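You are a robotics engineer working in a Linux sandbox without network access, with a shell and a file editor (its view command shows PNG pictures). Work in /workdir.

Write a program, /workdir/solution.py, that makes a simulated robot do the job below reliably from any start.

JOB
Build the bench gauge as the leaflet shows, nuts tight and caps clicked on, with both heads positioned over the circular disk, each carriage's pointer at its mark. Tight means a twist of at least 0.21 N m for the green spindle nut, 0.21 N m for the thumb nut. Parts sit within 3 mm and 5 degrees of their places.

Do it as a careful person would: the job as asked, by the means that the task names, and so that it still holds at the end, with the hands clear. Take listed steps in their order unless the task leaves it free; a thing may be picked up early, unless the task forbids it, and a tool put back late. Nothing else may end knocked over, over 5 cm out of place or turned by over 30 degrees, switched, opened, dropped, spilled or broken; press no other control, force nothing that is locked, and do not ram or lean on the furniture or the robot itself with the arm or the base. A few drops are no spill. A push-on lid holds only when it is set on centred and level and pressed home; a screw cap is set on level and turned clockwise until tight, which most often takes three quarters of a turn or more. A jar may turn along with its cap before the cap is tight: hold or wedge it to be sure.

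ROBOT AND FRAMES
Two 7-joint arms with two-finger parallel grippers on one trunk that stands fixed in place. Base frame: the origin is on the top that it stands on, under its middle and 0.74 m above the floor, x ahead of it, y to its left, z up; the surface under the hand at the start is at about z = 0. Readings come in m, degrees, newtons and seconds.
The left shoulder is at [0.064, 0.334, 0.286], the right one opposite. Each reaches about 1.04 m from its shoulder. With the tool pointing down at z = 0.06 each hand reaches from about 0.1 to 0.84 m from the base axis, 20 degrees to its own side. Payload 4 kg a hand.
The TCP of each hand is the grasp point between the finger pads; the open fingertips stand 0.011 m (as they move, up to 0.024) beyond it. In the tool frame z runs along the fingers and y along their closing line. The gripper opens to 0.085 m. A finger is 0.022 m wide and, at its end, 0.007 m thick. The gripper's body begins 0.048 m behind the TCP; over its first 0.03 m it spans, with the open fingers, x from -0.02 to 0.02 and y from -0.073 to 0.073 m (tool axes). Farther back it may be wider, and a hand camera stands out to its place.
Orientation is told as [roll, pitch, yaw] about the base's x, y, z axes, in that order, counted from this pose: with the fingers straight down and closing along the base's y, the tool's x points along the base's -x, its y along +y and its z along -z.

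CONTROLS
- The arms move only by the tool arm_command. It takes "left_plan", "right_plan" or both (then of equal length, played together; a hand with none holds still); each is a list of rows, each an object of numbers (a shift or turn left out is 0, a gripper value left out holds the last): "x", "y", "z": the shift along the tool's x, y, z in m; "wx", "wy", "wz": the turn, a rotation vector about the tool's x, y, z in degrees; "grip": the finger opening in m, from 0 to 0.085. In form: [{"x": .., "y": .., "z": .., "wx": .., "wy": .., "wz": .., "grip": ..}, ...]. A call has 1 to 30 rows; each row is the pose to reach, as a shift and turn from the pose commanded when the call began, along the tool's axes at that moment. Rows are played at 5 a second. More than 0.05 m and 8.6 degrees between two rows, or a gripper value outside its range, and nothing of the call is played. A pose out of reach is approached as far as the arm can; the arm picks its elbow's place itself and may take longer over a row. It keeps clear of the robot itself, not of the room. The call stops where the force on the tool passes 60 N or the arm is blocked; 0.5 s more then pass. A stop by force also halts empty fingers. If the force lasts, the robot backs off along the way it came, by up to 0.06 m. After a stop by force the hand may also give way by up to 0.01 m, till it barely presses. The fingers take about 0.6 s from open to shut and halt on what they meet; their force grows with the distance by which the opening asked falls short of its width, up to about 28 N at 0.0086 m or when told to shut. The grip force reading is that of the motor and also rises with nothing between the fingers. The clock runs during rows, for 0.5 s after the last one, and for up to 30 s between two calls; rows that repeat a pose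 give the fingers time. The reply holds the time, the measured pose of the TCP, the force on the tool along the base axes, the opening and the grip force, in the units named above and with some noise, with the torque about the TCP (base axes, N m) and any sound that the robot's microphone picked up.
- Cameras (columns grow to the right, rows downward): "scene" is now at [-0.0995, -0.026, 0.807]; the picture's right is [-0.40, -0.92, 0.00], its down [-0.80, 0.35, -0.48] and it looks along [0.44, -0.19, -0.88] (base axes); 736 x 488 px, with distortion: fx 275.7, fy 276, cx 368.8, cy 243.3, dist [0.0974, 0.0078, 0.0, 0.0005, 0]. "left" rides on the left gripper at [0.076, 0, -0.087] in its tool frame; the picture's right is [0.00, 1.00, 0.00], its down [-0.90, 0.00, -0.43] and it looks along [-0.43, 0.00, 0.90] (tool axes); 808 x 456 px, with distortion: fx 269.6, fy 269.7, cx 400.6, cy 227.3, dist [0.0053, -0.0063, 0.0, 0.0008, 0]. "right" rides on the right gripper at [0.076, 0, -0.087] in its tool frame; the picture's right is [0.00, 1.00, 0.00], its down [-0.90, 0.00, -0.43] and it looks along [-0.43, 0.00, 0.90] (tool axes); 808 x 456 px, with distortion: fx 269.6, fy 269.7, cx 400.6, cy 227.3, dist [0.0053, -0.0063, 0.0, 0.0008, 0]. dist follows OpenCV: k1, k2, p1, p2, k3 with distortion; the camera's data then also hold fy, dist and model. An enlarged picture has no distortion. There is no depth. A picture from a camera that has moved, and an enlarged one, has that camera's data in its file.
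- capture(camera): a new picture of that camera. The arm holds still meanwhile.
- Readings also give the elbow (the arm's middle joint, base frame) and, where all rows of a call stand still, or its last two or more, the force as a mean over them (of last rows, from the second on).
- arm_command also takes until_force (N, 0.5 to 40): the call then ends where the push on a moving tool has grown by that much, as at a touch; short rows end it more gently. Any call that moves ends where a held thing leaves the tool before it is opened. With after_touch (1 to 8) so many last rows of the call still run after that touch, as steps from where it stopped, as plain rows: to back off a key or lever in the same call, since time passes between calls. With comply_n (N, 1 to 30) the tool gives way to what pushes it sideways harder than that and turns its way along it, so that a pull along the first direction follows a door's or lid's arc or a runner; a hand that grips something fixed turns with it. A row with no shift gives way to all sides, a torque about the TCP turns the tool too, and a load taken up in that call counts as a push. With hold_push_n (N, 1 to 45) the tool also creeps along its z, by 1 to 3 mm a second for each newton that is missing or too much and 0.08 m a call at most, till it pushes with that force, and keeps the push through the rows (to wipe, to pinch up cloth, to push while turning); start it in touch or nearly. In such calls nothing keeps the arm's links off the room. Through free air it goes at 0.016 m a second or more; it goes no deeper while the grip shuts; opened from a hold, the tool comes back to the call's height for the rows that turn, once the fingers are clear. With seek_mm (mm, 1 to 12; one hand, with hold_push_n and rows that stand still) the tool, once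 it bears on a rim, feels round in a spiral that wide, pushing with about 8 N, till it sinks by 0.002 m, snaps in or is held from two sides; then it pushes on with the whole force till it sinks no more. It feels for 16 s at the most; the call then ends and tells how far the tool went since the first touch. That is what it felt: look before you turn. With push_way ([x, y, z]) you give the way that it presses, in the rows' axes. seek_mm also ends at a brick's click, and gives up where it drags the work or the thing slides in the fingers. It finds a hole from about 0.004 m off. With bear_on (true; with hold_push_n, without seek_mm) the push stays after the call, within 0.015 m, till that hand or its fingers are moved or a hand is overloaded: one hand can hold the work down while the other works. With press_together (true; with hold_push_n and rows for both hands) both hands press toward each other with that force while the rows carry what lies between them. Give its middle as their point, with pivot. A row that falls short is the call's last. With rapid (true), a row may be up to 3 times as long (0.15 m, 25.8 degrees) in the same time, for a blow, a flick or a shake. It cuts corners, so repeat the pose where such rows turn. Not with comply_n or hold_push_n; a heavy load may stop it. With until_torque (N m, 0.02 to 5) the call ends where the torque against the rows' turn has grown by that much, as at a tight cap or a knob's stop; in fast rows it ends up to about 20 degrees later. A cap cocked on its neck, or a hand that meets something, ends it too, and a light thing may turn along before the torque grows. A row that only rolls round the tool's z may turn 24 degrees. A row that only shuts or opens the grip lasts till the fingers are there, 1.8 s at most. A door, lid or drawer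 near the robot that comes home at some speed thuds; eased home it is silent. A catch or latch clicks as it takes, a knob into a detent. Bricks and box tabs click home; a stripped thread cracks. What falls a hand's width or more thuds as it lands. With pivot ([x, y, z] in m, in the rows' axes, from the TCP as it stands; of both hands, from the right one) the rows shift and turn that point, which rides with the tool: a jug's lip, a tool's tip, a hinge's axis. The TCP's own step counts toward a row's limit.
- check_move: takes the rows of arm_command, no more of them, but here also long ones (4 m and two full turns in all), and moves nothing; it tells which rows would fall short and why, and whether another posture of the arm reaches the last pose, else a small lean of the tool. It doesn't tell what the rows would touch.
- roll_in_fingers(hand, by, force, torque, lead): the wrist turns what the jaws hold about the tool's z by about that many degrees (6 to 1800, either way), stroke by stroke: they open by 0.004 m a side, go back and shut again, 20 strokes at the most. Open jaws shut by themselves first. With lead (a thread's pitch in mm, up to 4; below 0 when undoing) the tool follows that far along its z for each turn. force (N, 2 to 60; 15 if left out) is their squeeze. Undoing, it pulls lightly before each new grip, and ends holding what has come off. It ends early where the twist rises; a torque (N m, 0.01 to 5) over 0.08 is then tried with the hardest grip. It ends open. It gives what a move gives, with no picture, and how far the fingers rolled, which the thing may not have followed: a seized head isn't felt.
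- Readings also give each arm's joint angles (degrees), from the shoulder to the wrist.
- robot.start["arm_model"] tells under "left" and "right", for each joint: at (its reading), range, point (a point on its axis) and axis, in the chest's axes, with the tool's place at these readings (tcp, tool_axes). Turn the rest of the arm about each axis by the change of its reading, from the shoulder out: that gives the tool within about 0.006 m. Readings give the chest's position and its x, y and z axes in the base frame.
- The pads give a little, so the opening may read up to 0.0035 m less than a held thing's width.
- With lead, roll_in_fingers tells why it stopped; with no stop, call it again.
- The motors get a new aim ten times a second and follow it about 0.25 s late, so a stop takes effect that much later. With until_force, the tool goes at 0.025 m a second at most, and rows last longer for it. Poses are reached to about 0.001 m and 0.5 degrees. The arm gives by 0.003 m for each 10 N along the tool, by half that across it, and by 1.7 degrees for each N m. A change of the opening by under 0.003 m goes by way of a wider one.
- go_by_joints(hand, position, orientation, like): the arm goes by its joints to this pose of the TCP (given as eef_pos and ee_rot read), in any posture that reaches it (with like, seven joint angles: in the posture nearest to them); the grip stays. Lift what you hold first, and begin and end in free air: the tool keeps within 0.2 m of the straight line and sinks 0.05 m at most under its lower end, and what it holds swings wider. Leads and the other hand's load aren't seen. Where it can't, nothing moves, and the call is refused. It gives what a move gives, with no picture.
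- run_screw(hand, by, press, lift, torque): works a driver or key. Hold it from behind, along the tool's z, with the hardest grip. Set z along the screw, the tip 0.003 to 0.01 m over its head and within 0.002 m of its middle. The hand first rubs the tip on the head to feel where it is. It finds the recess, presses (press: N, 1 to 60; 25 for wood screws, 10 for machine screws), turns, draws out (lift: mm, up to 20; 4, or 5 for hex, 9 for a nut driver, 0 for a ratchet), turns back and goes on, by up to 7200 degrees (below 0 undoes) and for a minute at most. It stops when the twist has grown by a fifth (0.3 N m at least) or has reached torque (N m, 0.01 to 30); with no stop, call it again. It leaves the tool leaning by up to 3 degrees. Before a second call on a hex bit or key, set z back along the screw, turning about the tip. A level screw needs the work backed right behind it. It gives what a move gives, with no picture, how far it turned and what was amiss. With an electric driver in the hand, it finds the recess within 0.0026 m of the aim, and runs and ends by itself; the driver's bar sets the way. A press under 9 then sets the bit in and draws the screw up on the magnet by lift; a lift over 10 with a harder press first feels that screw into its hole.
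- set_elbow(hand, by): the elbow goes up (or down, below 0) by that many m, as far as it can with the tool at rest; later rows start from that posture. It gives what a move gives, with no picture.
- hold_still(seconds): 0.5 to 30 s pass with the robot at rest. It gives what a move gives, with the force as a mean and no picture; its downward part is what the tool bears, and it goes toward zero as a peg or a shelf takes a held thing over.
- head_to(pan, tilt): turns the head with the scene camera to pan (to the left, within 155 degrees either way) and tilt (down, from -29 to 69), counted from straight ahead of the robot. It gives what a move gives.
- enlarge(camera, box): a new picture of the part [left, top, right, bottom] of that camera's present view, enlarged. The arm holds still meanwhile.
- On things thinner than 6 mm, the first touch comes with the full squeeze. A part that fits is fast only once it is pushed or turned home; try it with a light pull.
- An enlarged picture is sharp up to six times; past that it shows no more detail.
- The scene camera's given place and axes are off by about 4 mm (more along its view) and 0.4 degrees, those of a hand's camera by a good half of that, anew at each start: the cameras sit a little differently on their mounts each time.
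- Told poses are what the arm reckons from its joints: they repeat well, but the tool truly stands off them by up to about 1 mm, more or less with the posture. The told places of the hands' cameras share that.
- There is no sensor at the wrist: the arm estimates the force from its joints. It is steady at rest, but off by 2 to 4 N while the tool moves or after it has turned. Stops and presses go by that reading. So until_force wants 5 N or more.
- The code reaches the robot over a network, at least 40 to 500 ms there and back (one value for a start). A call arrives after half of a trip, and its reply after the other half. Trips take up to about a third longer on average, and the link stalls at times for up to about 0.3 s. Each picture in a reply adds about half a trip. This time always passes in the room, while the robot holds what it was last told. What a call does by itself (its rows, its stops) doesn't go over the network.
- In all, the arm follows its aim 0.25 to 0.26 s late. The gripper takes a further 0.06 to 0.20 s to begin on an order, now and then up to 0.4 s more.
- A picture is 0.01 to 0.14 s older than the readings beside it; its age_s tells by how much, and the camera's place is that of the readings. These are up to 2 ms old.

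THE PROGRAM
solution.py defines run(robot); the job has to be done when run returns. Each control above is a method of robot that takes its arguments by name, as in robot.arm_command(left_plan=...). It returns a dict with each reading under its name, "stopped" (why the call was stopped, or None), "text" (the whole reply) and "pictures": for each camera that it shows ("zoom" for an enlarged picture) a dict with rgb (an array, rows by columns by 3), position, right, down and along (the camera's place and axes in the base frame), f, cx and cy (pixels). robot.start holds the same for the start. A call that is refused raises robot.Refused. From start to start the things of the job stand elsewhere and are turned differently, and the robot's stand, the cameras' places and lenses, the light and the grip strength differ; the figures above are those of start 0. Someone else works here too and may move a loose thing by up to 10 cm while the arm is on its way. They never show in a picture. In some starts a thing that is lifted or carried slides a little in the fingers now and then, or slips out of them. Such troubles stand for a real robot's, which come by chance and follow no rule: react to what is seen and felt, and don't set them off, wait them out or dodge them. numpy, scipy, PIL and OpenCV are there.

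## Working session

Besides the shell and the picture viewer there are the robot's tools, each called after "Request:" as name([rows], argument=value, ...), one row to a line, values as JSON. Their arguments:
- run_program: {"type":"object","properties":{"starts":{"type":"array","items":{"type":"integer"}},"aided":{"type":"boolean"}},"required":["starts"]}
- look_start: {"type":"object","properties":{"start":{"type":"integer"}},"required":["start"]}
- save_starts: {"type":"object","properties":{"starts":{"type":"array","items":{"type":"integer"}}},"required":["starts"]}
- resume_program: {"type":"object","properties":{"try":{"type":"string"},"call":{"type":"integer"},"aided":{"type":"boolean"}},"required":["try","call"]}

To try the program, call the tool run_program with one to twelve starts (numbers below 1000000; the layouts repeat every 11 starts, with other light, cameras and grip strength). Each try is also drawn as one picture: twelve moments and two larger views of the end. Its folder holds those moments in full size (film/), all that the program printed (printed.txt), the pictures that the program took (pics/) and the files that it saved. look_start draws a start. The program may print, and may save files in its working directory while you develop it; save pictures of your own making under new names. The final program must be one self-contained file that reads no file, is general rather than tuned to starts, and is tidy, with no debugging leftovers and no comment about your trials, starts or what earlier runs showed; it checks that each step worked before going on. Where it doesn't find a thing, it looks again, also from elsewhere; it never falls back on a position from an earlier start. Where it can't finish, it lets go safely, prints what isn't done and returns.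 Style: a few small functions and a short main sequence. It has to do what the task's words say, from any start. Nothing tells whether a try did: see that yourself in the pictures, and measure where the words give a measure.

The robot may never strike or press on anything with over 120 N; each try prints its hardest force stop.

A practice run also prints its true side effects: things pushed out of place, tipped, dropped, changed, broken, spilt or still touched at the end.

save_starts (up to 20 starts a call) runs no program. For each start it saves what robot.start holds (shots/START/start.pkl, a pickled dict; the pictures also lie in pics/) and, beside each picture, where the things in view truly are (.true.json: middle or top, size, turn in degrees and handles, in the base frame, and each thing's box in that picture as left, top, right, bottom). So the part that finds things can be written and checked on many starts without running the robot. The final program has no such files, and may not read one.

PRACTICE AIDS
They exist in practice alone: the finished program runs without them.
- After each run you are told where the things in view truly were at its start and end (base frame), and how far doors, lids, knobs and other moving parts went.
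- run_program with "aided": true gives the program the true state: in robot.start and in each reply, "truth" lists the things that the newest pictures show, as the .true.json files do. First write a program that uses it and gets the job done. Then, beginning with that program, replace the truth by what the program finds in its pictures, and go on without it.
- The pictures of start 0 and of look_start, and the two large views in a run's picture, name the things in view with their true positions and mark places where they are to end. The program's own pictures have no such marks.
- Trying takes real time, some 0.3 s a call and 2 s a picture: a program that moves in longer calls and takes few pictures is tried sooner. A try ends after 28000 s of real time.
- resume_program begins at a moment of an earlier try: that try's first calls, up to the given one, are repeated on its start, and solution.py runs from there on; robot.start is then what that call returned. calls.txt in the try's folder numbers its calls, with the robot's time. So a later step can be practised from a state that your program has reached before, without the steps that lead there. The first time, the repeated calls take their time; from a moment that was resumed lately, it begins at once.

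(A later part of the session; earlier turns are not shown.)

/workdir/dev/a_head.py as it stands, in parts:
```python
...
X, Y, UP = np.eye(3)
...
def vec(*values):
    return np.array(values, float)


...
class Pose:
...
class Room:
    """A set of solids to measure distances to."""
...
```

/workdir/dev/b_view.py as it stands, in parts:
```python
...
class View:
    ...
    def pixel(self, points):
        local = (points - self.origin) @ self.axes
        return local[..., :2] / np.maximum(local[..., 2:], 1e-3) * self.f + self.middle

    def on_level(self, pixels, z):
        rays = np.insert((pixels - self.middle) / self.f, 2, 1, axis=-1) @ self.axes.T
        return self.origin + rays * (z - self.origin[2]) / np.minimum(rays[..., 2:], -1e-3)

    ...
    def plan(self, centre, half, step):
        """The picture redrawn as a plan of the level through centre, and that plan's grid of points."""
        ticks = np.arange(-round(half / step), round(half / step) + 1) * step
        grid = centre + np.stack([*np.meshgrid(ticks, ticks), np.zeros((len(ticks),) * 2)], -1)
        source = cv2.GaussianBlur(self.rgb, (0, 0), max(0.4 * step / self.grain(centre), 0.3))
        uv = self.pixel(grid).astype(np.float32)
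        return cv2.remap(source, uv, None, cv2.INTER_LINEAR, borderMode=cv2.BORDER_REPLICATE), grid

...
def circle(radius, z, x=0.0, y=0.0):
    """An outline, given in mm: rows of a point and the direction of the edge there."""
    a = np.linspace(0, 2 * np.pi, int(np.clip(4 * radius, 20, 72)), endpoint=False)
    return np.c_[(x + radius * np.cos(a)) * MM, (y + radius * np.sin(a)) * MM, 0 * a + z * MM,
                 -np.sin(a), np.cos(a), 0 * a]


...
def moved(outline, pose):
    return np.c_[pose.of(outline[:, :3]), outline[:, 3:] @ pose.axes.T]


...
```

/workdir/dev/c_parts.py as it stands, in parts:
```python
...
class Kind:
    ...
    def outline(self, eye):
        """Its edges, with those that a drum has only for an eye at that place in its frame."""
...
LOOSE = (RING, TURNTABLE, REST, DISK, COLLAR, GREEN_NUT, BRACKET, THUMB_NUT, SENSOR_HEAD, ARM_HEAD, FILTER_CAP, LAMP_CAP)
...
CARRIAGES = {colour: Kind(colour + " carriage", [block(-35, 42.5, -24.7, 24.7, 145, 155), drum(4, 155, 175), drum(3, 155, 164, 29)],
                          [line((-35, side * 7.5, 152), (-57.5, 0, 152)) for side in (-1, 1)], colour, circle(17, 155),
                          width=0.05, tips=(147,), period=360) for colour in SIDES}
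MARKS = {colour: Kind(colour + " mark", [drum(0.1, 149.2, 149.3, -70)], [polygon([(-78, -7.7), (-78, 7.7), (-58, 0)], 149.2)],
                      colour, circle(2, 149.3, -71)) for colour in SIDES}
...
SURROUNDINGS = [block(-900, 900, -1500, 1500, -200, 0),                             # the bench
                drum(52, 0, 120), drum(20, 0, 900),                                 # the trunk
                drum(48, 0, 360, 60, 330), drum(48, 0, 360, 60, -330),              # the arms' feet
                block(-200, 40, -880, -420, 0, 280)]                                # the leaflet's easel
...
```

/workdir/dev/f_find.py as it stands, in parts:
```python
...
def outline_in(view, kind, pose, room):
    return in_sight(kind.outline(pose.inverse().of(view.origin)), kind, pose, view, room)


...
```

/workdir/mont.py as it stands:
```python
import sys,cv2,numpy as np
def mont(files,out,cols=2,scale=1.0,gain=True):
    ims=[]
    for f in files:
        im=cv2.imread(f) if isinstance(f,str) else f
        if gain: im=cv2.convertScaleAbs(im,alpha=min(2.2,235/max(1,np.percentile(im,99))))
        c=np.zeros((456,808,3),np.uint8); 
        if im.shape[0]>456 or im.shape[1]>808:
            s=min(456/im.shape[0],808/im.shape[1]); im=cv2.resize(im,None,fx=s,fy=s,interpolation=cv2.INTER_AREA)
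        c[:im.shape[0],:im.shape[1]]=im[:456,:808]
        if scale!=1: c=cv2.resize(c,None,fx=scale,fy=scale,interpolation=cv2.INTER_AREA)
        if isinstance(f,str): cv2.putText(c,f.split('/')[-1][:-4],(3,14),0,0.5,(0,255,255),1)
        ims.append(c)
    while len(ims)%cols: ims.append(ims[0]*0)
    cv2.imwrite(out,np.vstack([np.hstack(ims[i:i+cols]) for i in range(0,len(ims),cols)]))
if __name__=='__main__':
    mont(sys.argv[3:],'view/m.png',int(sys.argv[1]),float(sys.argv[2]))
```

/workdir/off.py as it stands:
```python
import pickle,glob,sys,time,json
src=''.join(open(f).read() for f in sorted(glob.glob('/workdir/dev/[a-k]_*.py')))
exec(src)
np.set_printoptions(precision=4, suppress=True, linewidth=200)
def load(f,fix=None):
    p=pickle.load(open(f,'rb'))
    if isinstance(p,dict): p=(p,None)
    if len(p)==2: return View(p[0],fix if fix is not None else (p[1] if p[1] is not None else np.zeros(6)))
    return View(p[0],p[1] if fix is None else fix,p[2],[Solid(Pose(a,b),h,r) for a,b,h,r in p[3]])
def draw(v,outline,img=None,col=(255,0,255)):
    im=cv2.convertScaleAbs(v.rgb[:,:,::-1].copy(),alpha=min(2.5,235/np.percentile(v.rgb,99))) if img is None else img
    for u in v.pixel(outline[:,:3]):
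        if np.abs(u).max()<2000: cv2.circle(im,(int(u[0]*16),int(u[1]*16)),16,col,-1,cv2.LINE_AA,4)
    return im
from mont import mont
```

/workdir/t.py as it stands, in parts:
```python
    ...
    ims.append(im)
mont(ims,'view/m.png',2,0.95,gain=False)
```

Request:
run_program(starts=[0,1])

```text
start 0: the program ran to its end; ended at 620 s after 245 calls; force stops 0; side effects: none; picture: runs/017_start0/film.png
truly, at the start (base frame, m): brass spacer ring middle [0.482, -0.213, 0.005], turned 149.0 degrees; small turntable middle [0.433, -0.516, 0.014], turned -126.0 degrees; disk rest middle [0.25, -0.442, 0.009], turned 99.0 degrees; disk rest middle [0.502, -0.308, 0.009], turned -5.0 degrees; disk rest middle [0.276, -0.391, 0.009], turned 25.0 degrees; small circular disk middle [0.389, 0.133, 0.01], turned 87.0 degrees; clamp collar middle [0.482, -0.028, 0.005], turned -81.0 degrees; small arm head middle [0.228, 0.144, 0.055], turned -18.0 degrees; head bracket middle [0.253, -0.649, 0.006], turned 51.0 degrees; small sensor head middle [0.212, 0.248, 0.049], turned 138.0 degrees; green spindle nut middle [0.463, -0.134, 0.008], turned -65.0 degrees; thumb nut middle [0.286, 0.134, 0.008], turned 56.0 degrees; lamp cap middle [0.454, -0.286, 0.011], turned -76.0 degrees; thumb nut middle [0.453, 0.233, 0.008], turned -12.0 degrees; filter cap middle [0.446, -0.082, 0.011], turned -32.0 degrees; red carriage middle [0.248, -0.305, 0.148], slid to 0.0 (shut 0.0, open 0.105)
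truly, at the end (base frame, m): brass spacer ring middle [0.325, -0.169, 0.045], turned 165.0 degrees; small turntable middle [0.325, -0.17, 0.064], turned -30.0 degrees; disk rest middle [0.349, -0.128, 0.069], turned 171.0 degrees; disk rest middle [0.276, -0.17, 0.069], turned -7.0 degrees; disk rest middle [0.349, -0.212, 0.069], turned 23.0 degrees; small circular disk middle [0.324, -0.17, 0.088], turned 57.0 degrees; clamp collar middle [0.325, -0.169, 0.103], turned -80.0 degrees; head bracket middle [0.14, -0.439, 0.006], turned 89.0 degrees; small arm head middle [0.228, 0.144, 0.055], turned -18.0 degrees; head bracket middle [0.253, -0.649, 0.006], turned 51.0 degrees; small sensor head middle [0.212, 0.248, 0.049], turned 138.0 degrees; green spindle nut middle [0.325, -0.17, 0.115], turned -158.0 degrees; thumb nut middle [0.286, 0.134, 0.008], turned 56.0 degrees; lamp cap middle [0.454, -0.286, 0.011], turned -76.0 degrees; thumb nut middle [0.453, 0.233, 0.008], turned -12.0 degrees; filter cap middle [0.446, -0.082, 0.011], turned -32.0 degrees
truly, parts that move: red carriage slides from 0 (shut) to 105 (open) mm: 0 at the start, 0 to 0 on the way, 0 at the end; blue carriage slides from 0 (shut) to 105 (open) mm: 0 at the start, 0 to 0 on the way, 0 at the end
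Not done: carriages and all that follows, because the blue carriage and its mark were not seen.

start 1: the program ran to its end; ended at 774 s after 286 calls; force stops 0; side effects: none; picture: runs/017_start1/film.png
truly, at the start (base frame, m): brass spacer ring middle [0.252, -0.538, 0.005], turned 79.0 degrees; small turntable middle [0.367, -0.652, 0.014], turned -7.0 degrees; disk rest middle [0.33, -0.547, 0.009], turned 55.0 degrees; disk rest middle [0.441, -0.52, 0.009], turned 148.0 degrees; disk rest middle [0.202, -0.684, 0.009], turned -38.0 degrees; small circular disk middle [0.389, 0.11, 0.01], turned 23.0 degrees; clamp collar middle [0.307, -0.459, 0.005], turned 112.0 degrees; head bracket middle [0.416, -0.462, 0.006], turned -78.0 degrees; small arm head middle [0.124, 0.09, 0.055], turned -159.0 degrees; small sensor head middle [0.247, 0.256, 0.019], turned 54.0 degrees; green spindle nut middle [0.461, -0.192, 0.008], turned -40.0 degrees; thumb nut middle [0.258, 0.039, 0.008], turned 44.0 degrees; lamp cap middle [0.472, -0.388, 0.011], turned -108.0 degrees; thumb nut middle [0.327, 0.239, 0.008], turned 67.0 degrees; filter cap middle [0.483, -0.074, 0.011], turned -83.0 degrees; blue carriage middle [0.248, -0.085, 0.148], slid to 0.0 (shut 0.0, open 0.105)
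truly, at the end (base frame, m): brass spacer ring middle [0.324, -0.221, 0.045], turned 142.0 degrees; small turntable middle [0.325, -0.22, 0.064], turned 91.0 degrees; disk rest middle [0.35, -0.261, 0.069], turned 58.0 degrees; disk rest middle [0.276, -0.221, 0.069], turned 179.0 degrees; small circular disk middle [0.326, -0.22, 0.088], turned -23.0 degrees; clamp collar middle [0.325, -0.221, 0.103], turned 156.0 degrees; head bracket middle [0.416, -0.462, 0.006], turned -78.0 degrees; small arm head middle [0.124, 0.09, 0.055], turned -159.0 degrees; head bracket middle [0.171, -0.531, 0.006], turned 1.0 degrees; small sensor head middle [0.247, 0.256, 0.019], turned 54.0 degrees; green spindle nut middle [0.325, -0.22, 0.115], turned -122.0 degrees; thumb nut middle [0.258, 0.039, 0.008], turned 44.0 degrees; lamp cap middle [0.472, -0.388, 0.011], turned -108.0 degrees; thumb nut middle [0.327, 0.239, 0.008], turned 67.0 degrees; filter cap middle [0.483, -0.074, 0.011], turned -83.0 degrees; red carriage middle [0.248, -0.355, 0.148], slid to 0.0 (shut 0.0, open 0.105)
truly, parts that move: blue carriage slides from 0 (shut) to 105 (open) mm: 0 at the start, 0 to 0 on the way, 0 at the end; red carriage slides from 0 (shut) to 105 (open) mm: 0 at the start, 0 to 0 on the way, 0 at the end
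Not done: carriages and all that follows, because the blue carriage and its mark were not seen.
```

```bash
cd /workdir && grep -v -E '^[0-9]+ [rl] (arm_c|go_by|look|check)' runs/017_start0/log.txt | cut -c1-260; echo; tail -22 runs/017_start0/log.txt | cut -c1-200
```

```text
calib [  -0.8081    1.789    -4.7415    0.801    -4.5169   -2.1928  323.8997 -169.5971   39.539 ] [-0.19  0.09  0.01  0.03  0.44  0.28  0.01 -0.06  0.06 -0.06  0.02  0.01 -0.21 -0.23]
calib [   0.8589    0.407    -2.2461    2.0901    2.0978    1.0686  325.0568 -170.0806   39.4742] [ 0.14  0.07  0.12 -0.28 -0.14  0.05 -0.1  -0.09 -0.07 -0.1   0.09  0.09 -0.01  0.21]
===== spacer ring 112.6 270
red carriage [ 245.1 -306.8    0. ] yaw -0.2 tilt 0.0 s 0.64
blue carriage [245.5 -39.4   0. ] yaw -0.1 tilt 0.0 s 0.53
disk rest [ 500.1 -306.8    0. ] yaw 0.0 tilt 0.0 s 0.82
head bracket [ 139.9 -437.9    0. ] yaw -1.2 tilt 0.0 s 0.82
head bracket [ 253.  -647.9    0. ] yaw -39.1 tilt 0.0 s 0.81
thumb nut [452.  233.4   0. ] yaw 0.0 tilt 0.0 s 0.79
disk rest [ 248.7 -440.8    0. ] yaw 0.0 tilt 0.0 s 0.78
thumb nut [284.6 134.6   0. ] yaw 0.0 tilt 0.0 s 0.78
spacer ring [ 480.3 -210.8    0. ] yaw 0.0 tilt 0.0 s 0.76
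disk rest [ 274.5 -390.     0. ] yaw 0.0 tilt 0.0 s 0.75
filter cap [444.8 -80.3  -0. ] yaw 0.0 tilt 0.0 s 0.74
green spindle nut [ 461.3 -132.4   -0. ] yaw 0.0 tilt 0.0 s 0.73
clamp collar [480.7 -26.8   0. ] yaw 0.0 tilt 0.0 s 0.70
lamp cap [ 451.9 -284.8   -0. ] yaw 0.0 tilt 0.0 s 0.66
rack [182.2 155.    0. ] yaw 88.4 tilt 0.0 s 0.59
sensor head [211.5 248.3  -0. ] yaw 0.0 tilt 0.0 s 0.58
turntable [ 432.  -514.1    0. ] yaw 84.7 tilt 0.0 s 0.53
arm head [227.3 143.6   0. ] yaw 0.0 tilt 0.0 s 0.51
disk [388.3 133.    0. ] yaw 0.0 tilt 0.0 s 0.75
take spacer ring [ 480.4 -211.9    0. ] yaw -165.0 tilt 0.0 s 0.77 was spacer ring [ 480.3 -210.8    0. ] yaw -165.0 tilt 0.0 s 0.76 right lean 0 0.062
inhand spacer ring [(0.32, array([0.1, 0. , 0. ]), np.float64(0.0)), (0.39, array([ 1.7, -0. , -2.5]), np.float64(2.0))]
short spacer ring 5.400724815496464 [0.3564 0.5107 5.4007]
confirm spacer ring [ 323.7 -168.7   40. ] yaw -150.1 tilt 0.0 s 0.75 [-0.1784  0.9343  0.    ]
===== turntable 216.7 335
take turntable [ 431.7 -514.5    0. ] yaw 83.7 tilt 0.0 s 0.41 was turntable [ 432.  -514.1    0. ] yaw 84.7 tilt 0.0 s 0.53 right lean 0 0.057499999999999996
inhand turntable [(0.29, array([ 1.2,  0. , -0. ]), np.float64(0.0)), (0.31, array([1.1, 0. , 0.4]), np.float64(0.6))]
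short turntable -2.8925563742843163e-05 [-0.4797 -1.0956 -0.    ]
confirm turntable [ 323.6 -169.3   50. ] yaw -179.4 tilt 0.0 s 0.47 [-0.2992  0.3373  0.    ]
===== disk rests 243.3 364
take disk rest [ 501.  -306.8    0. ] yaw 180.0 tilt 0.0 s 0.74 was disk rest [ 500.1 -306.8    0. ] yaw 180.0 tilt 0.0 s 0.82 right lean 0 0.03
inhand disk rest [(0.22, array([-0.,  0.,  0.]), np.float64(0.0)), (0.43, array([-3.1, -0. ,  3.6]), np.float64(-1.8))]
short disk rest -3.339064167925107 [-1.3145 -0.2418 -3.3391]
confirm disk rest [ 275.7 -169.    60. ] yaw -179.4 tilt 0.0 s 0.71 [0.5664 0.7433 0.    ]
take disk rest [ 275.2 -390.6    0. ] yaw 120.0 tilt 0.0 s 0.74 was disk rest [ 274.5 -390.     0. ] yaw 120.0 tilt 0.0 s 0.75 right lean 15 0.03
inhand disk rest [(0.24, array([0.5, 0. , 0. ]), np.float64(0.0)), (0.42, array([-4.4, -0. ,  7.1]), np.float64(4.5))]
short disk rest -4.9994212701257315 [-1.9628  4.016  -4.9994]
confirm disk rest [ 348.5 -212.1   60. ] yaw 120.6 tilt 0.0 s 0.67 [ 0.2169 -1.073   0.    ]
take disk rest [ 249.  -441.6    0. ] yaw 150.0 tilt 0.0 s 0.73 was disk rest [ 248.7 -440.8    0. ] yaw 150.0 tilt 0.0 s 0.78 right lean 15 0.03
inhand disk rest [(0.18, array([-0.6,  0. ,  0. ]), np.float64(0.0)), (0.41, array([-2.4,  0. ,  5. ]), np.float64(4.4))]
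short disk rest -3.3164330184458217 [-1.1245 -2.4266 -3.3164]
confirm disk rest [ 348.  -126.5   60. ] yaw -134.4 tilt 0.0 s 0.68 [0.6176 0.526  0.    ]
===== disk 336.1 498
take disk [387.8 133.5   0. ] yaw -120.0 tilt 0.0 s 0.66 was disk [388.3 133.    0. ] yaw -120.0 tilt 0.0 s 0.75 right lean 0 0.046
inhand disk [(0.29, array([-1.,  0.,  0.]), np.float64(0.0)), (0.38, array([-1.6,  0. ,  2. ]), np.float64(-1.7))]
short disk 0.0003696690019788784 [ 0.196  -0.1281  0.0004]
confirm disk [ 323.1 -169.1   78. ] yaw -150.1 tilt 0.0 s 0.71 [-0.8357  0.5056  0.    ]
===== clamp collar 361.6 531
take clamp collar [480.5 -27.2   0. ] yaw -150.0 tilt 0.0 s 0.64 was clamp collar [480.7 -26.8   0. ] yaw -150.0 tilt 0.0 s 0.70 right lean 0 0.046
inhand clamp collar [(0.2, array([-0.5, -0. ,  0. ]), np.float64(0.0)), (0.31, array([ 2. ,  0. , -2.9]), np.float64(2.6))]
short clamp collar -0.1994865236889798 [ 0.3044  0.0149 -0.1995]
confirm clamp collar [ 323.8 -168.9   98. ] yaw -150.1 tilt 0.0 s 0.72 [-0.1077  0.7248  0.    ]
===== spindle nut 379.4 555
take green spindle nut [ 461.7 -133.5   -0. ] yaw -120.0 tilt 0.0 s 0.58 was green spindle nut [ 461.3 -132.4   -0. ] yaw -120.0 tilt 0.0 s 0.73 right lean 0 0.0466
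inhand green spindle nut [(0.22, array([-1.7, -0. ,  0. ]), np.float64(0.0)), (0.3, array([-10.9,  -0. ,   9.4]), np.float64(-9.1))]
short green spindle nut 7.001972256527808
225 r roll_ {'by': 1800} t 460.7 [ 325.3 -170.4  139. ] [0.3, 0.2, -29.8] F [-1.7, -1.1, -5.6] w 0.048 j3 96.2  ['fingers rolled: 960.0', 'strokes: 6']
226 r roll_ {'by': 1800} t 521.4 [ 324.8 -170.   136.3] [0.2, -0.1, -29.9] F [-0.9, 0.0, -3.9] w 0.048 j3 96.0  ['fingers rolled: 720.0', 'strokes: 5']
227 r roll_ {'by': 1800} t 585.5 [ 324.9 -169.8  135.8] [-0.1, 0.0, 36.7] F [-0.4, -1.3, -2.3] w 0.048 j3 75.8 the twist at the wrist rose to the torque asked for ['fingers rolled: 515.0', 'strokes: 6', 'stopped: the twist at the wrist rose to the torque asked
short green spindle nut 0.1019295384668828
confirm green spindle nut [ 323.9 -169.5  108. ] yaw -150.1 tilt 0.0 s 0.52 [-0.0092  0.0862  0.    ]
===== carriages 588.5 893
pointer blue mark [ 247.7 -127.8    0. ] yaw -0.1 tilt 0.0 s 0.39 blue carriage [247.5 -34.5   0. ] yaw -0.1 tilt 0.0 s 0.54
pointer blue mark [ 248.2 -128.     0. ] yaw -0.1 tilt 0.0 s 0.38 blue carriage [246.9 -34.5   0. ] yaw -0.1 tilt 0.0 s 0.57
pointer blue mark [ 247.7 -128.3    0. ] yaw -0.1 tilt 0.0 s 0.37 blue carriage [247.2 -34.    0. ] yaw -0.1 tilt 0.0 s 0.50
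## Not done: carriages and all that follows, because the blue carriage and its mark were not seen.

230 r arm_c  t 588.5 [ 324.3 -170.1  215.7] [0.0, -0.1, 36.7] F [-1.5, -1.3, -2.3] w 0.0413 j3 90.7  
231 r look 49
confirm green spindle nut [ 323.9 -169.5  108. ] yaw -150.1 tilt 0.0 s 0.52 [-0.0092  0.0862  0.    ]
===== carriages 588.5 893
232 r arm_c  t 590.4 [ 324.3 -170.3  299.8] [-0.1, -0.1, 36.7] F [0.0, -0.4, -2.7] w 0.0413 j3 104.9  
233 r go_by  t 595.8 [197.7 -84.6 300.1] [0.2, 15.2, -179.8] F [0.9, -0.4, -0.4] w 0.0413 j3 -0.6  
234 r check every row is in reach
235 r arm_c  t 597.0 [198.9 -84.7 266.8] [0.1, 14.8, 179.7] F [0.3, 0.1, -0.2] w 0.0852 j3 -0.8  
236 r look 50
pointer blue mark [ 247.7 -127.8    0. ] yaw -0.1 tilt 0.0 s 0.39 blue carriage [247.5 -34.5   0. ] yaw -0.1 tilt 0.0 s 0.54
237 r arm_c  t 598.5 [198.9 -84.5 299.8] [0.0, 14.9, 179.7] F [1.0, 0.5, -0.1] w 0.0852 j3 -1.1  
238 r go_by  t 608.0 [221.3 -84.7 299.7] [0.0, -0.2, -30.1] F [-0.6, -0.9, -2.6] w 0.0852 j3 12.5  
239 r check every row is in reach
240 r arm_c  t 609.2 [221.2 -84.1 270.6] [0.0, -0.2, -30.1] F [-1.0, -0.7, -1.0] w 0.0852 j3 12.3  
241 r look 51
pointer blue mark [ 248.2 -128.     0. ] yaw -0.1 tilt 0.0 s 0.38 blue carriage [246.9 -34.5   0. ] yaw -0.1 tilt 0.0 s 0.57
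242 r arm_c  t 611.5 [221.7 -60.7 266.5] [0.0, -14.9, -90.0] F [-0.3, -0.7, -0.5] w 0.0852 j3 38.8  
243 r look 52
pointer blue mark [ 247.7 -128.3    0. ] yaw -0.1 tilt 0.0 s 0.37 blue carriage [247.2 -34.    0. ] yaw -0.1 tilt 0.0 s 0.50
## Not done: carriages and all that follows, because the blue carriage and its mark were not seen.
244 r arm_c  t 612.9 [222.  -60.9 299.7] [0.0, -14.8, -89.9] F [0.4, -1.5, -0.7] w 0.0852 j3 38.3  
245 r go_by  t 620.0 [ 293.9 -610.6  380. ] [-0.1, -0.2, 130.3] F [-0.1, 0.6, -0.8] w 0.0852 j3 2.5  
```

```bash
cd /workdir && grep -v -E '^[0-9]+ [rl] (arm_c|go_by|look|check)' runs/017_start1/log.txt | cut -c1-260; ls runs/017_start1 | tr '\n' ' '
```

```text
calib [  -2.7426    2.5487   -2.0571    3.1818    4.8739   -2.0672  326.5296 -220.5772   39.703 ] [ 0.1  -0.44 -0.1   0.1   0.15  0.2  -0.12  0.01 -0.09 -0.06  0.39  0.35 -0.1  -0.56]
calib [   1.3015    0.6455   -3.2604    1.3613    0.4632    6.3246  325.2426 -219.9433   39.6744] [ 0.21 -0.01  0.04 -0.28 -0.11  0.23 -0.2  -0.1  -0.1  -0.06  0.15  0.23  0.03  0.04]
===== spacer ring 234.0 354
red carriage [ 250.4 -358.2   -0. ] yaw 0.1 tilt 0.0 s 0.73
blue carriage [250.4 -87.3   0. ] yaw -0.2 tilt 0.0 s 0.64
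disk rest [ 203.6 -686.7    0. ] yaw 0.0 tilt 0.0 s 0.91
green spindle nut [ 462.7 -192.4    0. ] yaw 0.0 tilt 0.0 s 0.86
spacer ring [ 253.1 -540.     0. ] yaw 0.0 tilt 0.0 s 0.84
disk rest [ 442.6 -520.7    0. ] yaw 0.0 tilt 0.0 s 0.83
thumb nut [259.8  37.8   0. ] yaw 0.0 tilt 0.0 s 0.82
filter cap [484.4 -74.7  -0. ] yaw 0.0 tilt 0.0 s 0.76
disk rest [ 332.  -548.8    0. ] yaw 0.0 tilt 0.0 s 0.76
clamp collar [ 307.7 -460.1    0. ] yaw 0.0 tilt 0.0 s 0.75
head bracket [ 416.6 -463.8    0. ] yaw -167.8 tilt 0.0 s 0.75
lamp cap [ 473.3 -389.5   -0. ] yaw 0.0 tilt 0.0 s 0.75
disk [390.7 109.4   0. ] yaw 0.0 tilt 0.0 s 0.74
rack [186.3 104.3   0. ] yaw 89.8 tilt 0.0 s 0.74
thumb nut [329.6 238.5   0. ] yaw 0.0 tilt 0.0 s 0.72
head bracket [ 172.4 -533.8    0. ] yaw -88.9 tilt 0.0 s 0.71
arm head [125.6  89.6   0. ] yaw 0.0 tilt 0.0 s 0.54
turntable [ 368.1 -653.7    0. ] yaw 83.0 tilt 0.0 s 0.53
sensor head [285.  223.7   9. ] yaw 141.4 tilt 78.0 s 0.40
take spacer ring [ 252.9 -538.9    0. ] yaw 135.0 tilt 0.0 s 0.63 was spacer ring [ 253.1 -540.     0. ] yaw 135.0 tilt 0.0 s 0.84 right lean 0 0.062
inhand spacer ring [(0.27, array([-1.1, -0. ,  0. ]), np.float64(0.0)), (0.38, array([ 2.2, -0. , -4.9]), np.float64(2.6))]
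short spacer ring 5.797997464784168 [0.0643 0.2757 5.798 ]
confirm spacer ring [ 325.3 -221.2   40. ] yaw -165.0 tilt 0.0 s 0.62 [-1.1844 -0.591   0.    ]
===== turntable 303.0 426
take turntable [ 368.  -653.1    0. ] yaw 82.7 tilt 0.0 s 0.48 was turntable [ 368.1 -653.7    0. ] yaw 83.0 tilt 0.0 s 0.53 right lean 0 0.057499999999999996
inhand turntable [(0.23, array([-0.8,  0. ,  0. ]), np.float64(0.0)), (0.28, array([-0.2,  0. , -3.4]), np.float64(1.2))]
short turntable -0.2995925187065582 [-0.1571  0.5048 -0.2996]
confirm turntable [ 325.7 -220.8   50. ] yaw -178.9 tilt 0.0 s 0.39 [-0.8362 -0.2412  0.    ]
confirm2 turntable [ 326.  -221.5   51.2] yaw -179.7 tilt 0.9 s 0.49 [-0.5138 -0.9038  1.2188]
===== disk rests 341.2 474
take disk rest [ 442.4 -521.6    0. ] yaw 150.0 tilt 0.0 s 0.76 was disk rest [ 442.6 -520.7    0. ] yaw 150.0 tilt 0.0 s 0.83 right lean 15 0.03
inhand disk rest [(0.11, array([-2.2, -0. ,  0. ]), np.float64(0.0)), (0.28, array([-14.5,  -0. ,  15.4]), np.float64(-8.1))]
short disk rest -1.327411098163103 [-0.0316  0.4299 -1.3274]
confirm disk rest [ 278.1 -222.4   61.2] yaw -179.7 tilt 0.0 s 0.72 [ 0.604 -0.516  0.   ]
take disk rest [ 331.  -548.3    0. ] yaw 135.0 tilt 0.0 s 0.77 was disk rest [ 332.  -548.8    0. ] yaw 135.0 tilt 0.0 s 0.76 right lean 0 0.03
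inhand disk rest [(0.43, array([1.2, 0. , 0. ]), np.float64(0.0)), (0.54, array([-1.3, -0. ,  2.9]), np.float64(-1.8))]
short disk rest 1.4928222833187481 [1.4642 0.657  1.4928]
confirm disk rest [ 350.4 -262.    60.5] yaw 135.3 tilt 0.0 s 0.80 [-0.1037  1.509   0.    ]
confirm2 disk rest [ 350.6 -262.3   60.9] yaw 135.3 tilt 0.7 s 0.79 [0.0927 1.2317 0.3234]
take disk rest [ 203.2 -685.4    0. ] yaw 105.0 tilt 0.0 s 0.78 was disk rest [ 203.6 -686.7    0. ] yaw 105.0 tilt 0.0 s 0.91 right lean 0 0.03
inhand disk rest [(0.16, array([-1.5,  0. , -0. ]), np.float64(0.0)), (0.33, array([-12.9,  -0. ,  14.6]), np.float64(-4.2))]
short disk rest -1.9984536606198269 [-0.3861  3.7907 -1.9985]
confirm disk rest [ 350.2 -176.9   61.9] yaw -134.7 tilt 0.0 s 0.72 [0.1318 2.6486 0.    ]
confirm2 disk rest [ 349.9 -177.3   61.1] yaw -134.7 tilt 0.6 s 0.75 [-0.1467  2.2765 -0.8094]
===== disk 455.8 628
take disk [390.7 108.4   0. ] yaw -120.0 tilt 0.0 s 0.45 was disk [390.7 109.4   0. ] yaw -120.0 tilt 0.0 s 0.74 right lean 0 0.046
inhand disk [(0.38, array([ 0.5,  0. , -0. ]), np.float64(0.0)), (0.48, array([ 1.3,  0. , -1.3]), np.float64(-0.4))]
short disk -0.09995171812712811 [-1.0813  0.247  -0.1   ]
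confirm disk [ 326.8 -220.7   78. ] yaw -165.0 tilt 0.0 s 0.45 [ 0.286 -0.154  0.   ]
===== clamp collar 485.3 679
take clamp collar [ 307.6 -460.6    0. ] yaw 150.0 tilt 0.0 s 0.60 was clamp collar [ 307.7 -460.1    0. ] yaw 150.0 tilt 0.0 s 0.75 right lean 0 0.046
inhand clamp collar [(0.19, array([-1.5,  0. ,  0. ]), np.float64(0.0)), (0.29, array([ 2.5, -0. , -5.3]), np.float64(3.2))]
short clamp collar 0.09999292802854998 [0.0385 0.1219 0.1   ]
confirm clamp collar [ 326.2 -221.5   98. ] yaw -165.0 tilt 0.0 s 0.58 [-0.3544 -0.8803  0.    ]
===== spindle nut 513.2 720
take green spindle nut [ 461.6 -193.1    0. ] yaw -165.0 tilt 0.0 s 0.51 was green spindle nut [ 462.7 -192.4    0. ] yaw -165.0 tilt 0.0 s 0.86 right lean 0 0.0466
inhand green spindle nut [(0.22, array([-1.4,  0. , -0. ]), np.float64(0.0)), (0.3, array([ 3.8,  0. , -6.2]), np.float64(4.0))]
short green spindle nut 6.799819982724303
263 r roll_ {'by': 1800} t 597.9 [ 325.7 -220.   139.9] [0.1, -0.3, -44.2] F [1.3, -0.9, -2.1] w 0.0492 j3 104.2  ['fingers rolled: 960.0', 'strokes: 6']
264 r roll_ {'by': 1800} t 658.6 [ 325.3 -220.1  136.9] [-0.3, -0.3, -44.9] F [0.8, -1.5, -2.9] w 0.0485 j3 103.7  ['fingers rolled: 720.0', 'strokes: 5']
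265 r roll_ {'by': 1800} t 722.9 [ 325.5 -219.8  135.3] [0.0, 0.5, 103.0] F [0.6, -0.1, -2.8] w 0.0485 j3 64.8 the twist at the wrist rose to the torque asked for ['fingers rolled: 552.0', 'strokes: 6', 'stopped: the twist at the wrist rose to the torque asked
short green spindle nut -0.8997915622614566
confirm green spindle nut [ 326.3 -219.9  108. ] yaw -165.0 tilt 0.0 s 0.53 [-0.2744  0.7228  0.    ]
===== carriages 726.1 1029
pointer blue mark [ 248.7 -178.5    0. ] yaw 0.0 tilt 0.0 s 0.39 blue carriage [249.6 -84.3   0. ] yaw 0.0 tilt 0.0 s 0.60
pointer blue mark [ 250.  -179.4    0. ] yaw 0.0 tilt 0.0 s 0.39 blue carriage [250.2 -84.9  -0. ] yaw 0.0 tilt 0.0 s 0.59
pointer blue mark [ 249.9 -178.4    0. ] yaw 0.0 tilt 0.0 s 0.40 blue carriage [250.6 -84.9   0. ] yaw 0.0 tilt 0.0 s 0.57
## Not done: carriages and all that follows, because the blue carriage and its mark were not seen.
calls.txt film film.png log.txt pics printed.txt solution.py v001.pkl v002.pkl v003.pkl v004.pkl v005.pkl v006.pkl v007.pkl v008.pkl v009.pkl v010.pkl v011.pkl v012.pkl v013.pkl v014.pkl v015.pkl v016.pkl v017.pkl v018.pkl v019.pkl v020.pkl v021.pkl v022.pkl v023.pkl v024.pkl v025.pkl v026.pkl v027.pkl v028.pkl v029.pkl v030.pkl v031.pkl v032.pkl v033.pkl v034.pkl v035.pkl v036.pkl v037.pkl v038.pkl v039.pkl v040.pkl v041.pkl v042.pkl v043.pkl v044.pkl v045.pkl v046.pkl v047.pkl v048.pkl v049.pkl v050.pkl v051.pkl v052.pkl v053.pkl v054.pkl v055.pkl v056.pkl v057.pkl v058.pkl v059.pkl v060.pkl v061.pkl v062.pkl 
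```

```bash
cd /workdir && cat > vv.py <<'E'
import sys
exec(open('/workdir/off.py').read())
d=sys.argv[1]; cols=int(sys.argv[2]); sc=float(sys.argv[3])
ims=[]
for n in sys.argv[4:]:
    v=load(f'{d}/v{int(n):03d}.pkl'); im=draw(v,np.zeros((0,6))); cv2.putText(im,n,(5,25),0,0.9,(0,255,255),2); ims.append(im)
mont(ims,'view/m.png',cols,sc,gain=False)
E
grep -B1 -E '^inhand' runs/017_start0/log.txt | grep look | tr '\n' ' '; grep -B1 -E '^inhand' runs/017_start1/log.txt | grep look | tr '\n' ' '; python vv.py runs/017_start0 2 0.9 50 51 52 49
```

```text
87 r look 27 106 r look 30 125 r look 33 150 r look 36 170 r look 39 190 r look 42 208 r look 45 222 r look 48 115 r look 34 134 r look 37 158 r look 41 176 r look 44 200 r look 48 223 r look 52 240 r look 55 257 r look 58 
```

View /workdir/view/m.png

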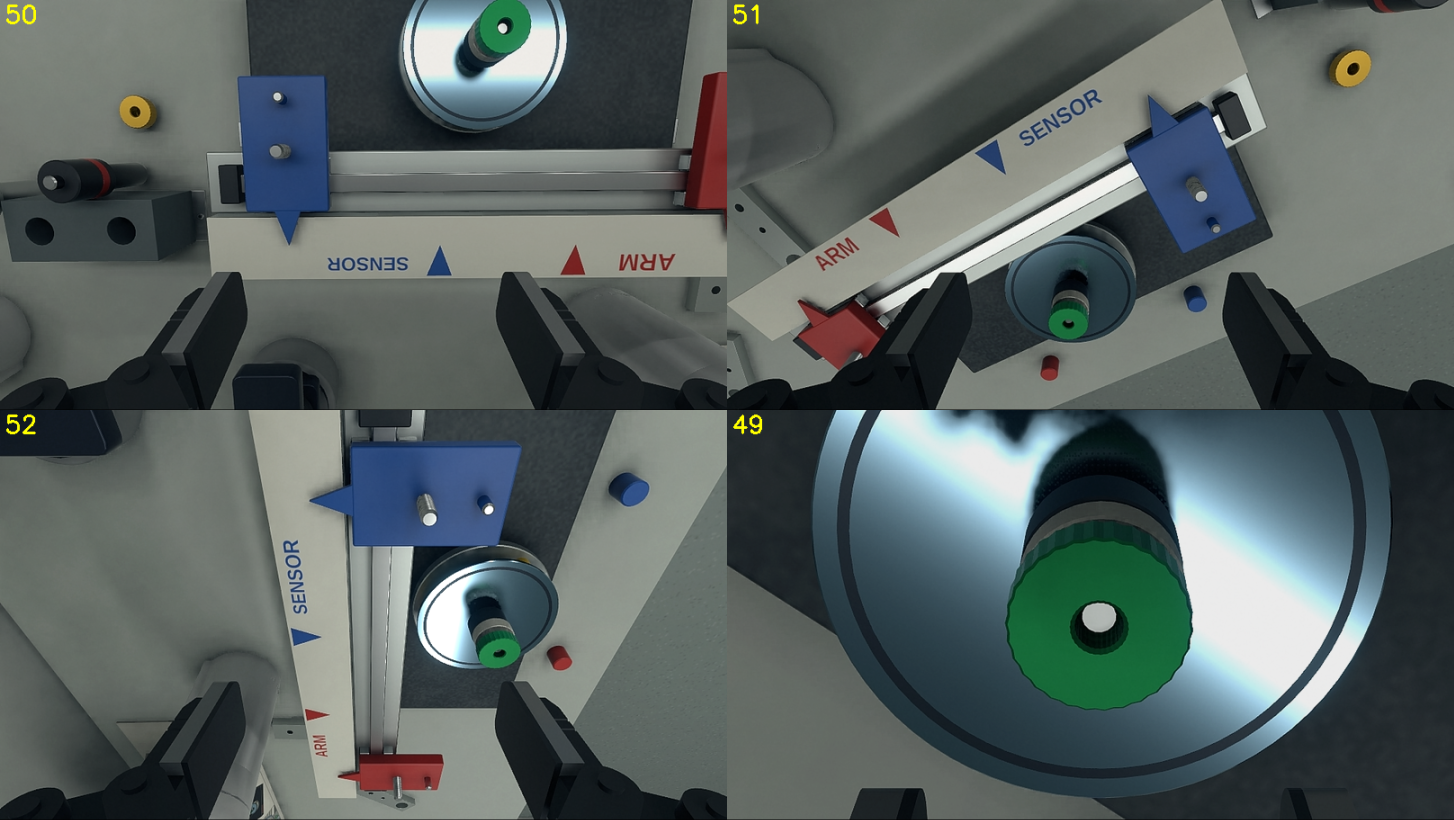

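```bash
cd /workdir && cat > t1.py <<'E'
exec(open('/workdir/off.py').read())
ims=[]
for n in (50,51,52):
    v=load(f'runs/017_start0/v{n:03d}.pkl')
    S=vec(0.3239,-0.1696,0)
    for z,c,o in ((0.1492,S+vec(-0.076-0.068,0.04,0.1492),moved(MARKS['blue'].outline(UP),Pose(S+vec(-0.076,0.04,0)))),(0.152,S+vec(-0.076-0.04,0.135,0.152),moved(CARRIAGES['blue'].outline(UP),Pose(S+vec(-0.076,0.135,0))))):
        im,grid=v.plan(c,0.03,0.00015)
        im=cv2.convertScaleAbs(im[:,:,::-1],alpha=1.4)
        p=v.on_level(v.pixel(o[:,:3]),z)
        for q in p:
            u=(q-c)[:2]/0.00015+200
            cv2.circle(im,(int(u[0]),int(u[1])),1,(0,255,0),-1)
        ims.append(im)
cv2.imwrite('view/m.png',np.vstack([np.hstack(ims[0::2]),np.hstack(ims[1::2])]))
E
python t1.py; cp view/m.png view/m1.png;  python vv.py runs/017_start0 3 0.6 27 30 33 36 39 42 45 48 47
```

```text
(no output)
```

View /workdir/view/m1.png

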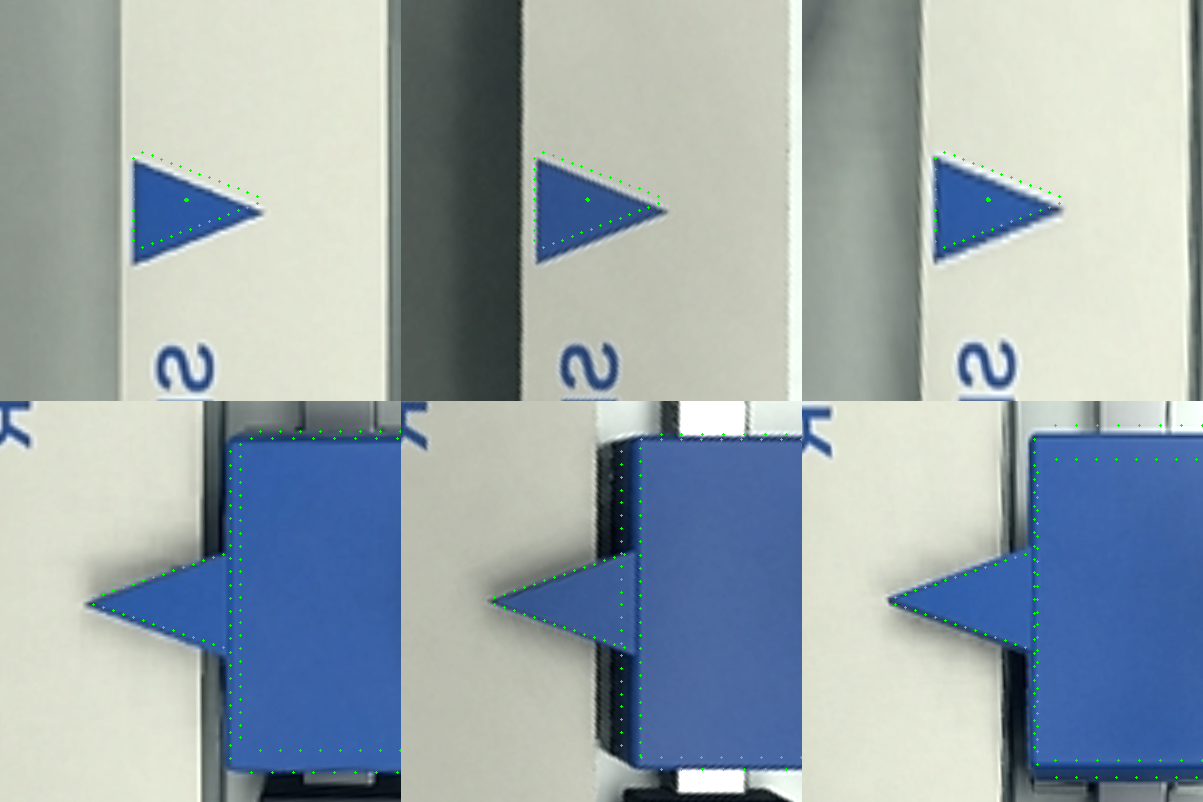

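View /workdir/view/m.png

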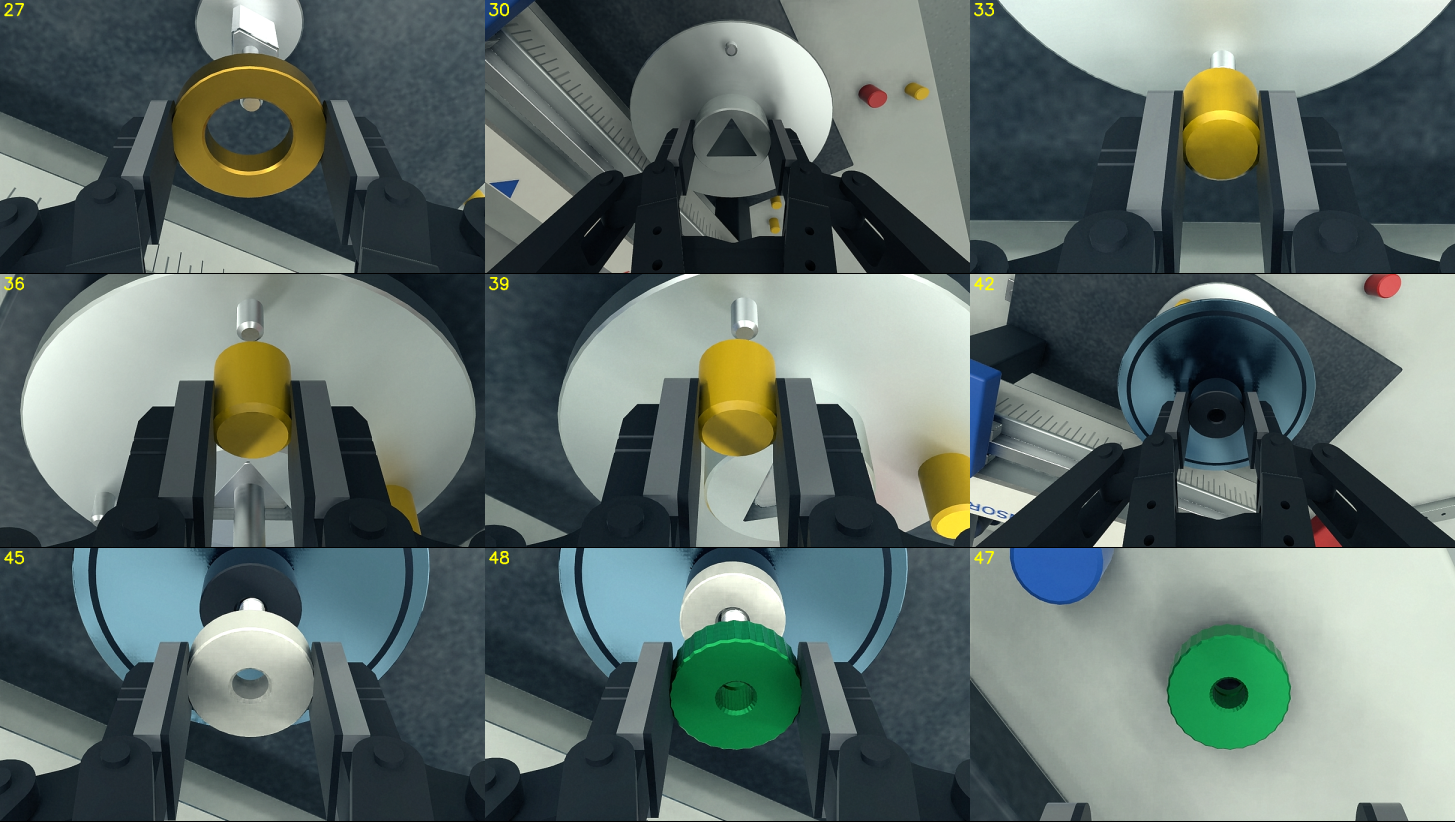

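```bash
cd /workdir && cat > t2.py <<'E'
exec(open('/workdir/off.py').read())
import re
def handpose(f):
    p=pickle.load(open(f,'rb')); return Pose(*p[5]),p[4]
K={k.name:k for k in LOOSE}
ims=[]
for run,n,name in [('017_start0',27,'spacer ring'),('017_start0',33,'disk rest'),('017_start0',45,'clamp collar'),('017_start0',48,'green spindle nut')]:
    f=f'runs/{run}/v{n:03d}.pkl'; v=load(f); hp,pt=handpose(f); k=K[name]
    pose=Pose(pt-k.height/2*UP)
    o=moved(outline_in(v,k,pose,Room(SURROUNDINGS))[0],pose)
    im=draw(v,o); 
    ims.append(im[:,130:680])
cv2.imwrite('view/m.png',cv2.resize(np.vstack([np.hstack(ims[:2]),np.hstack(ims[2:])]),None,fx=1.3,fy=1.3))
E
python t2.py
```

```text
(no output)
```

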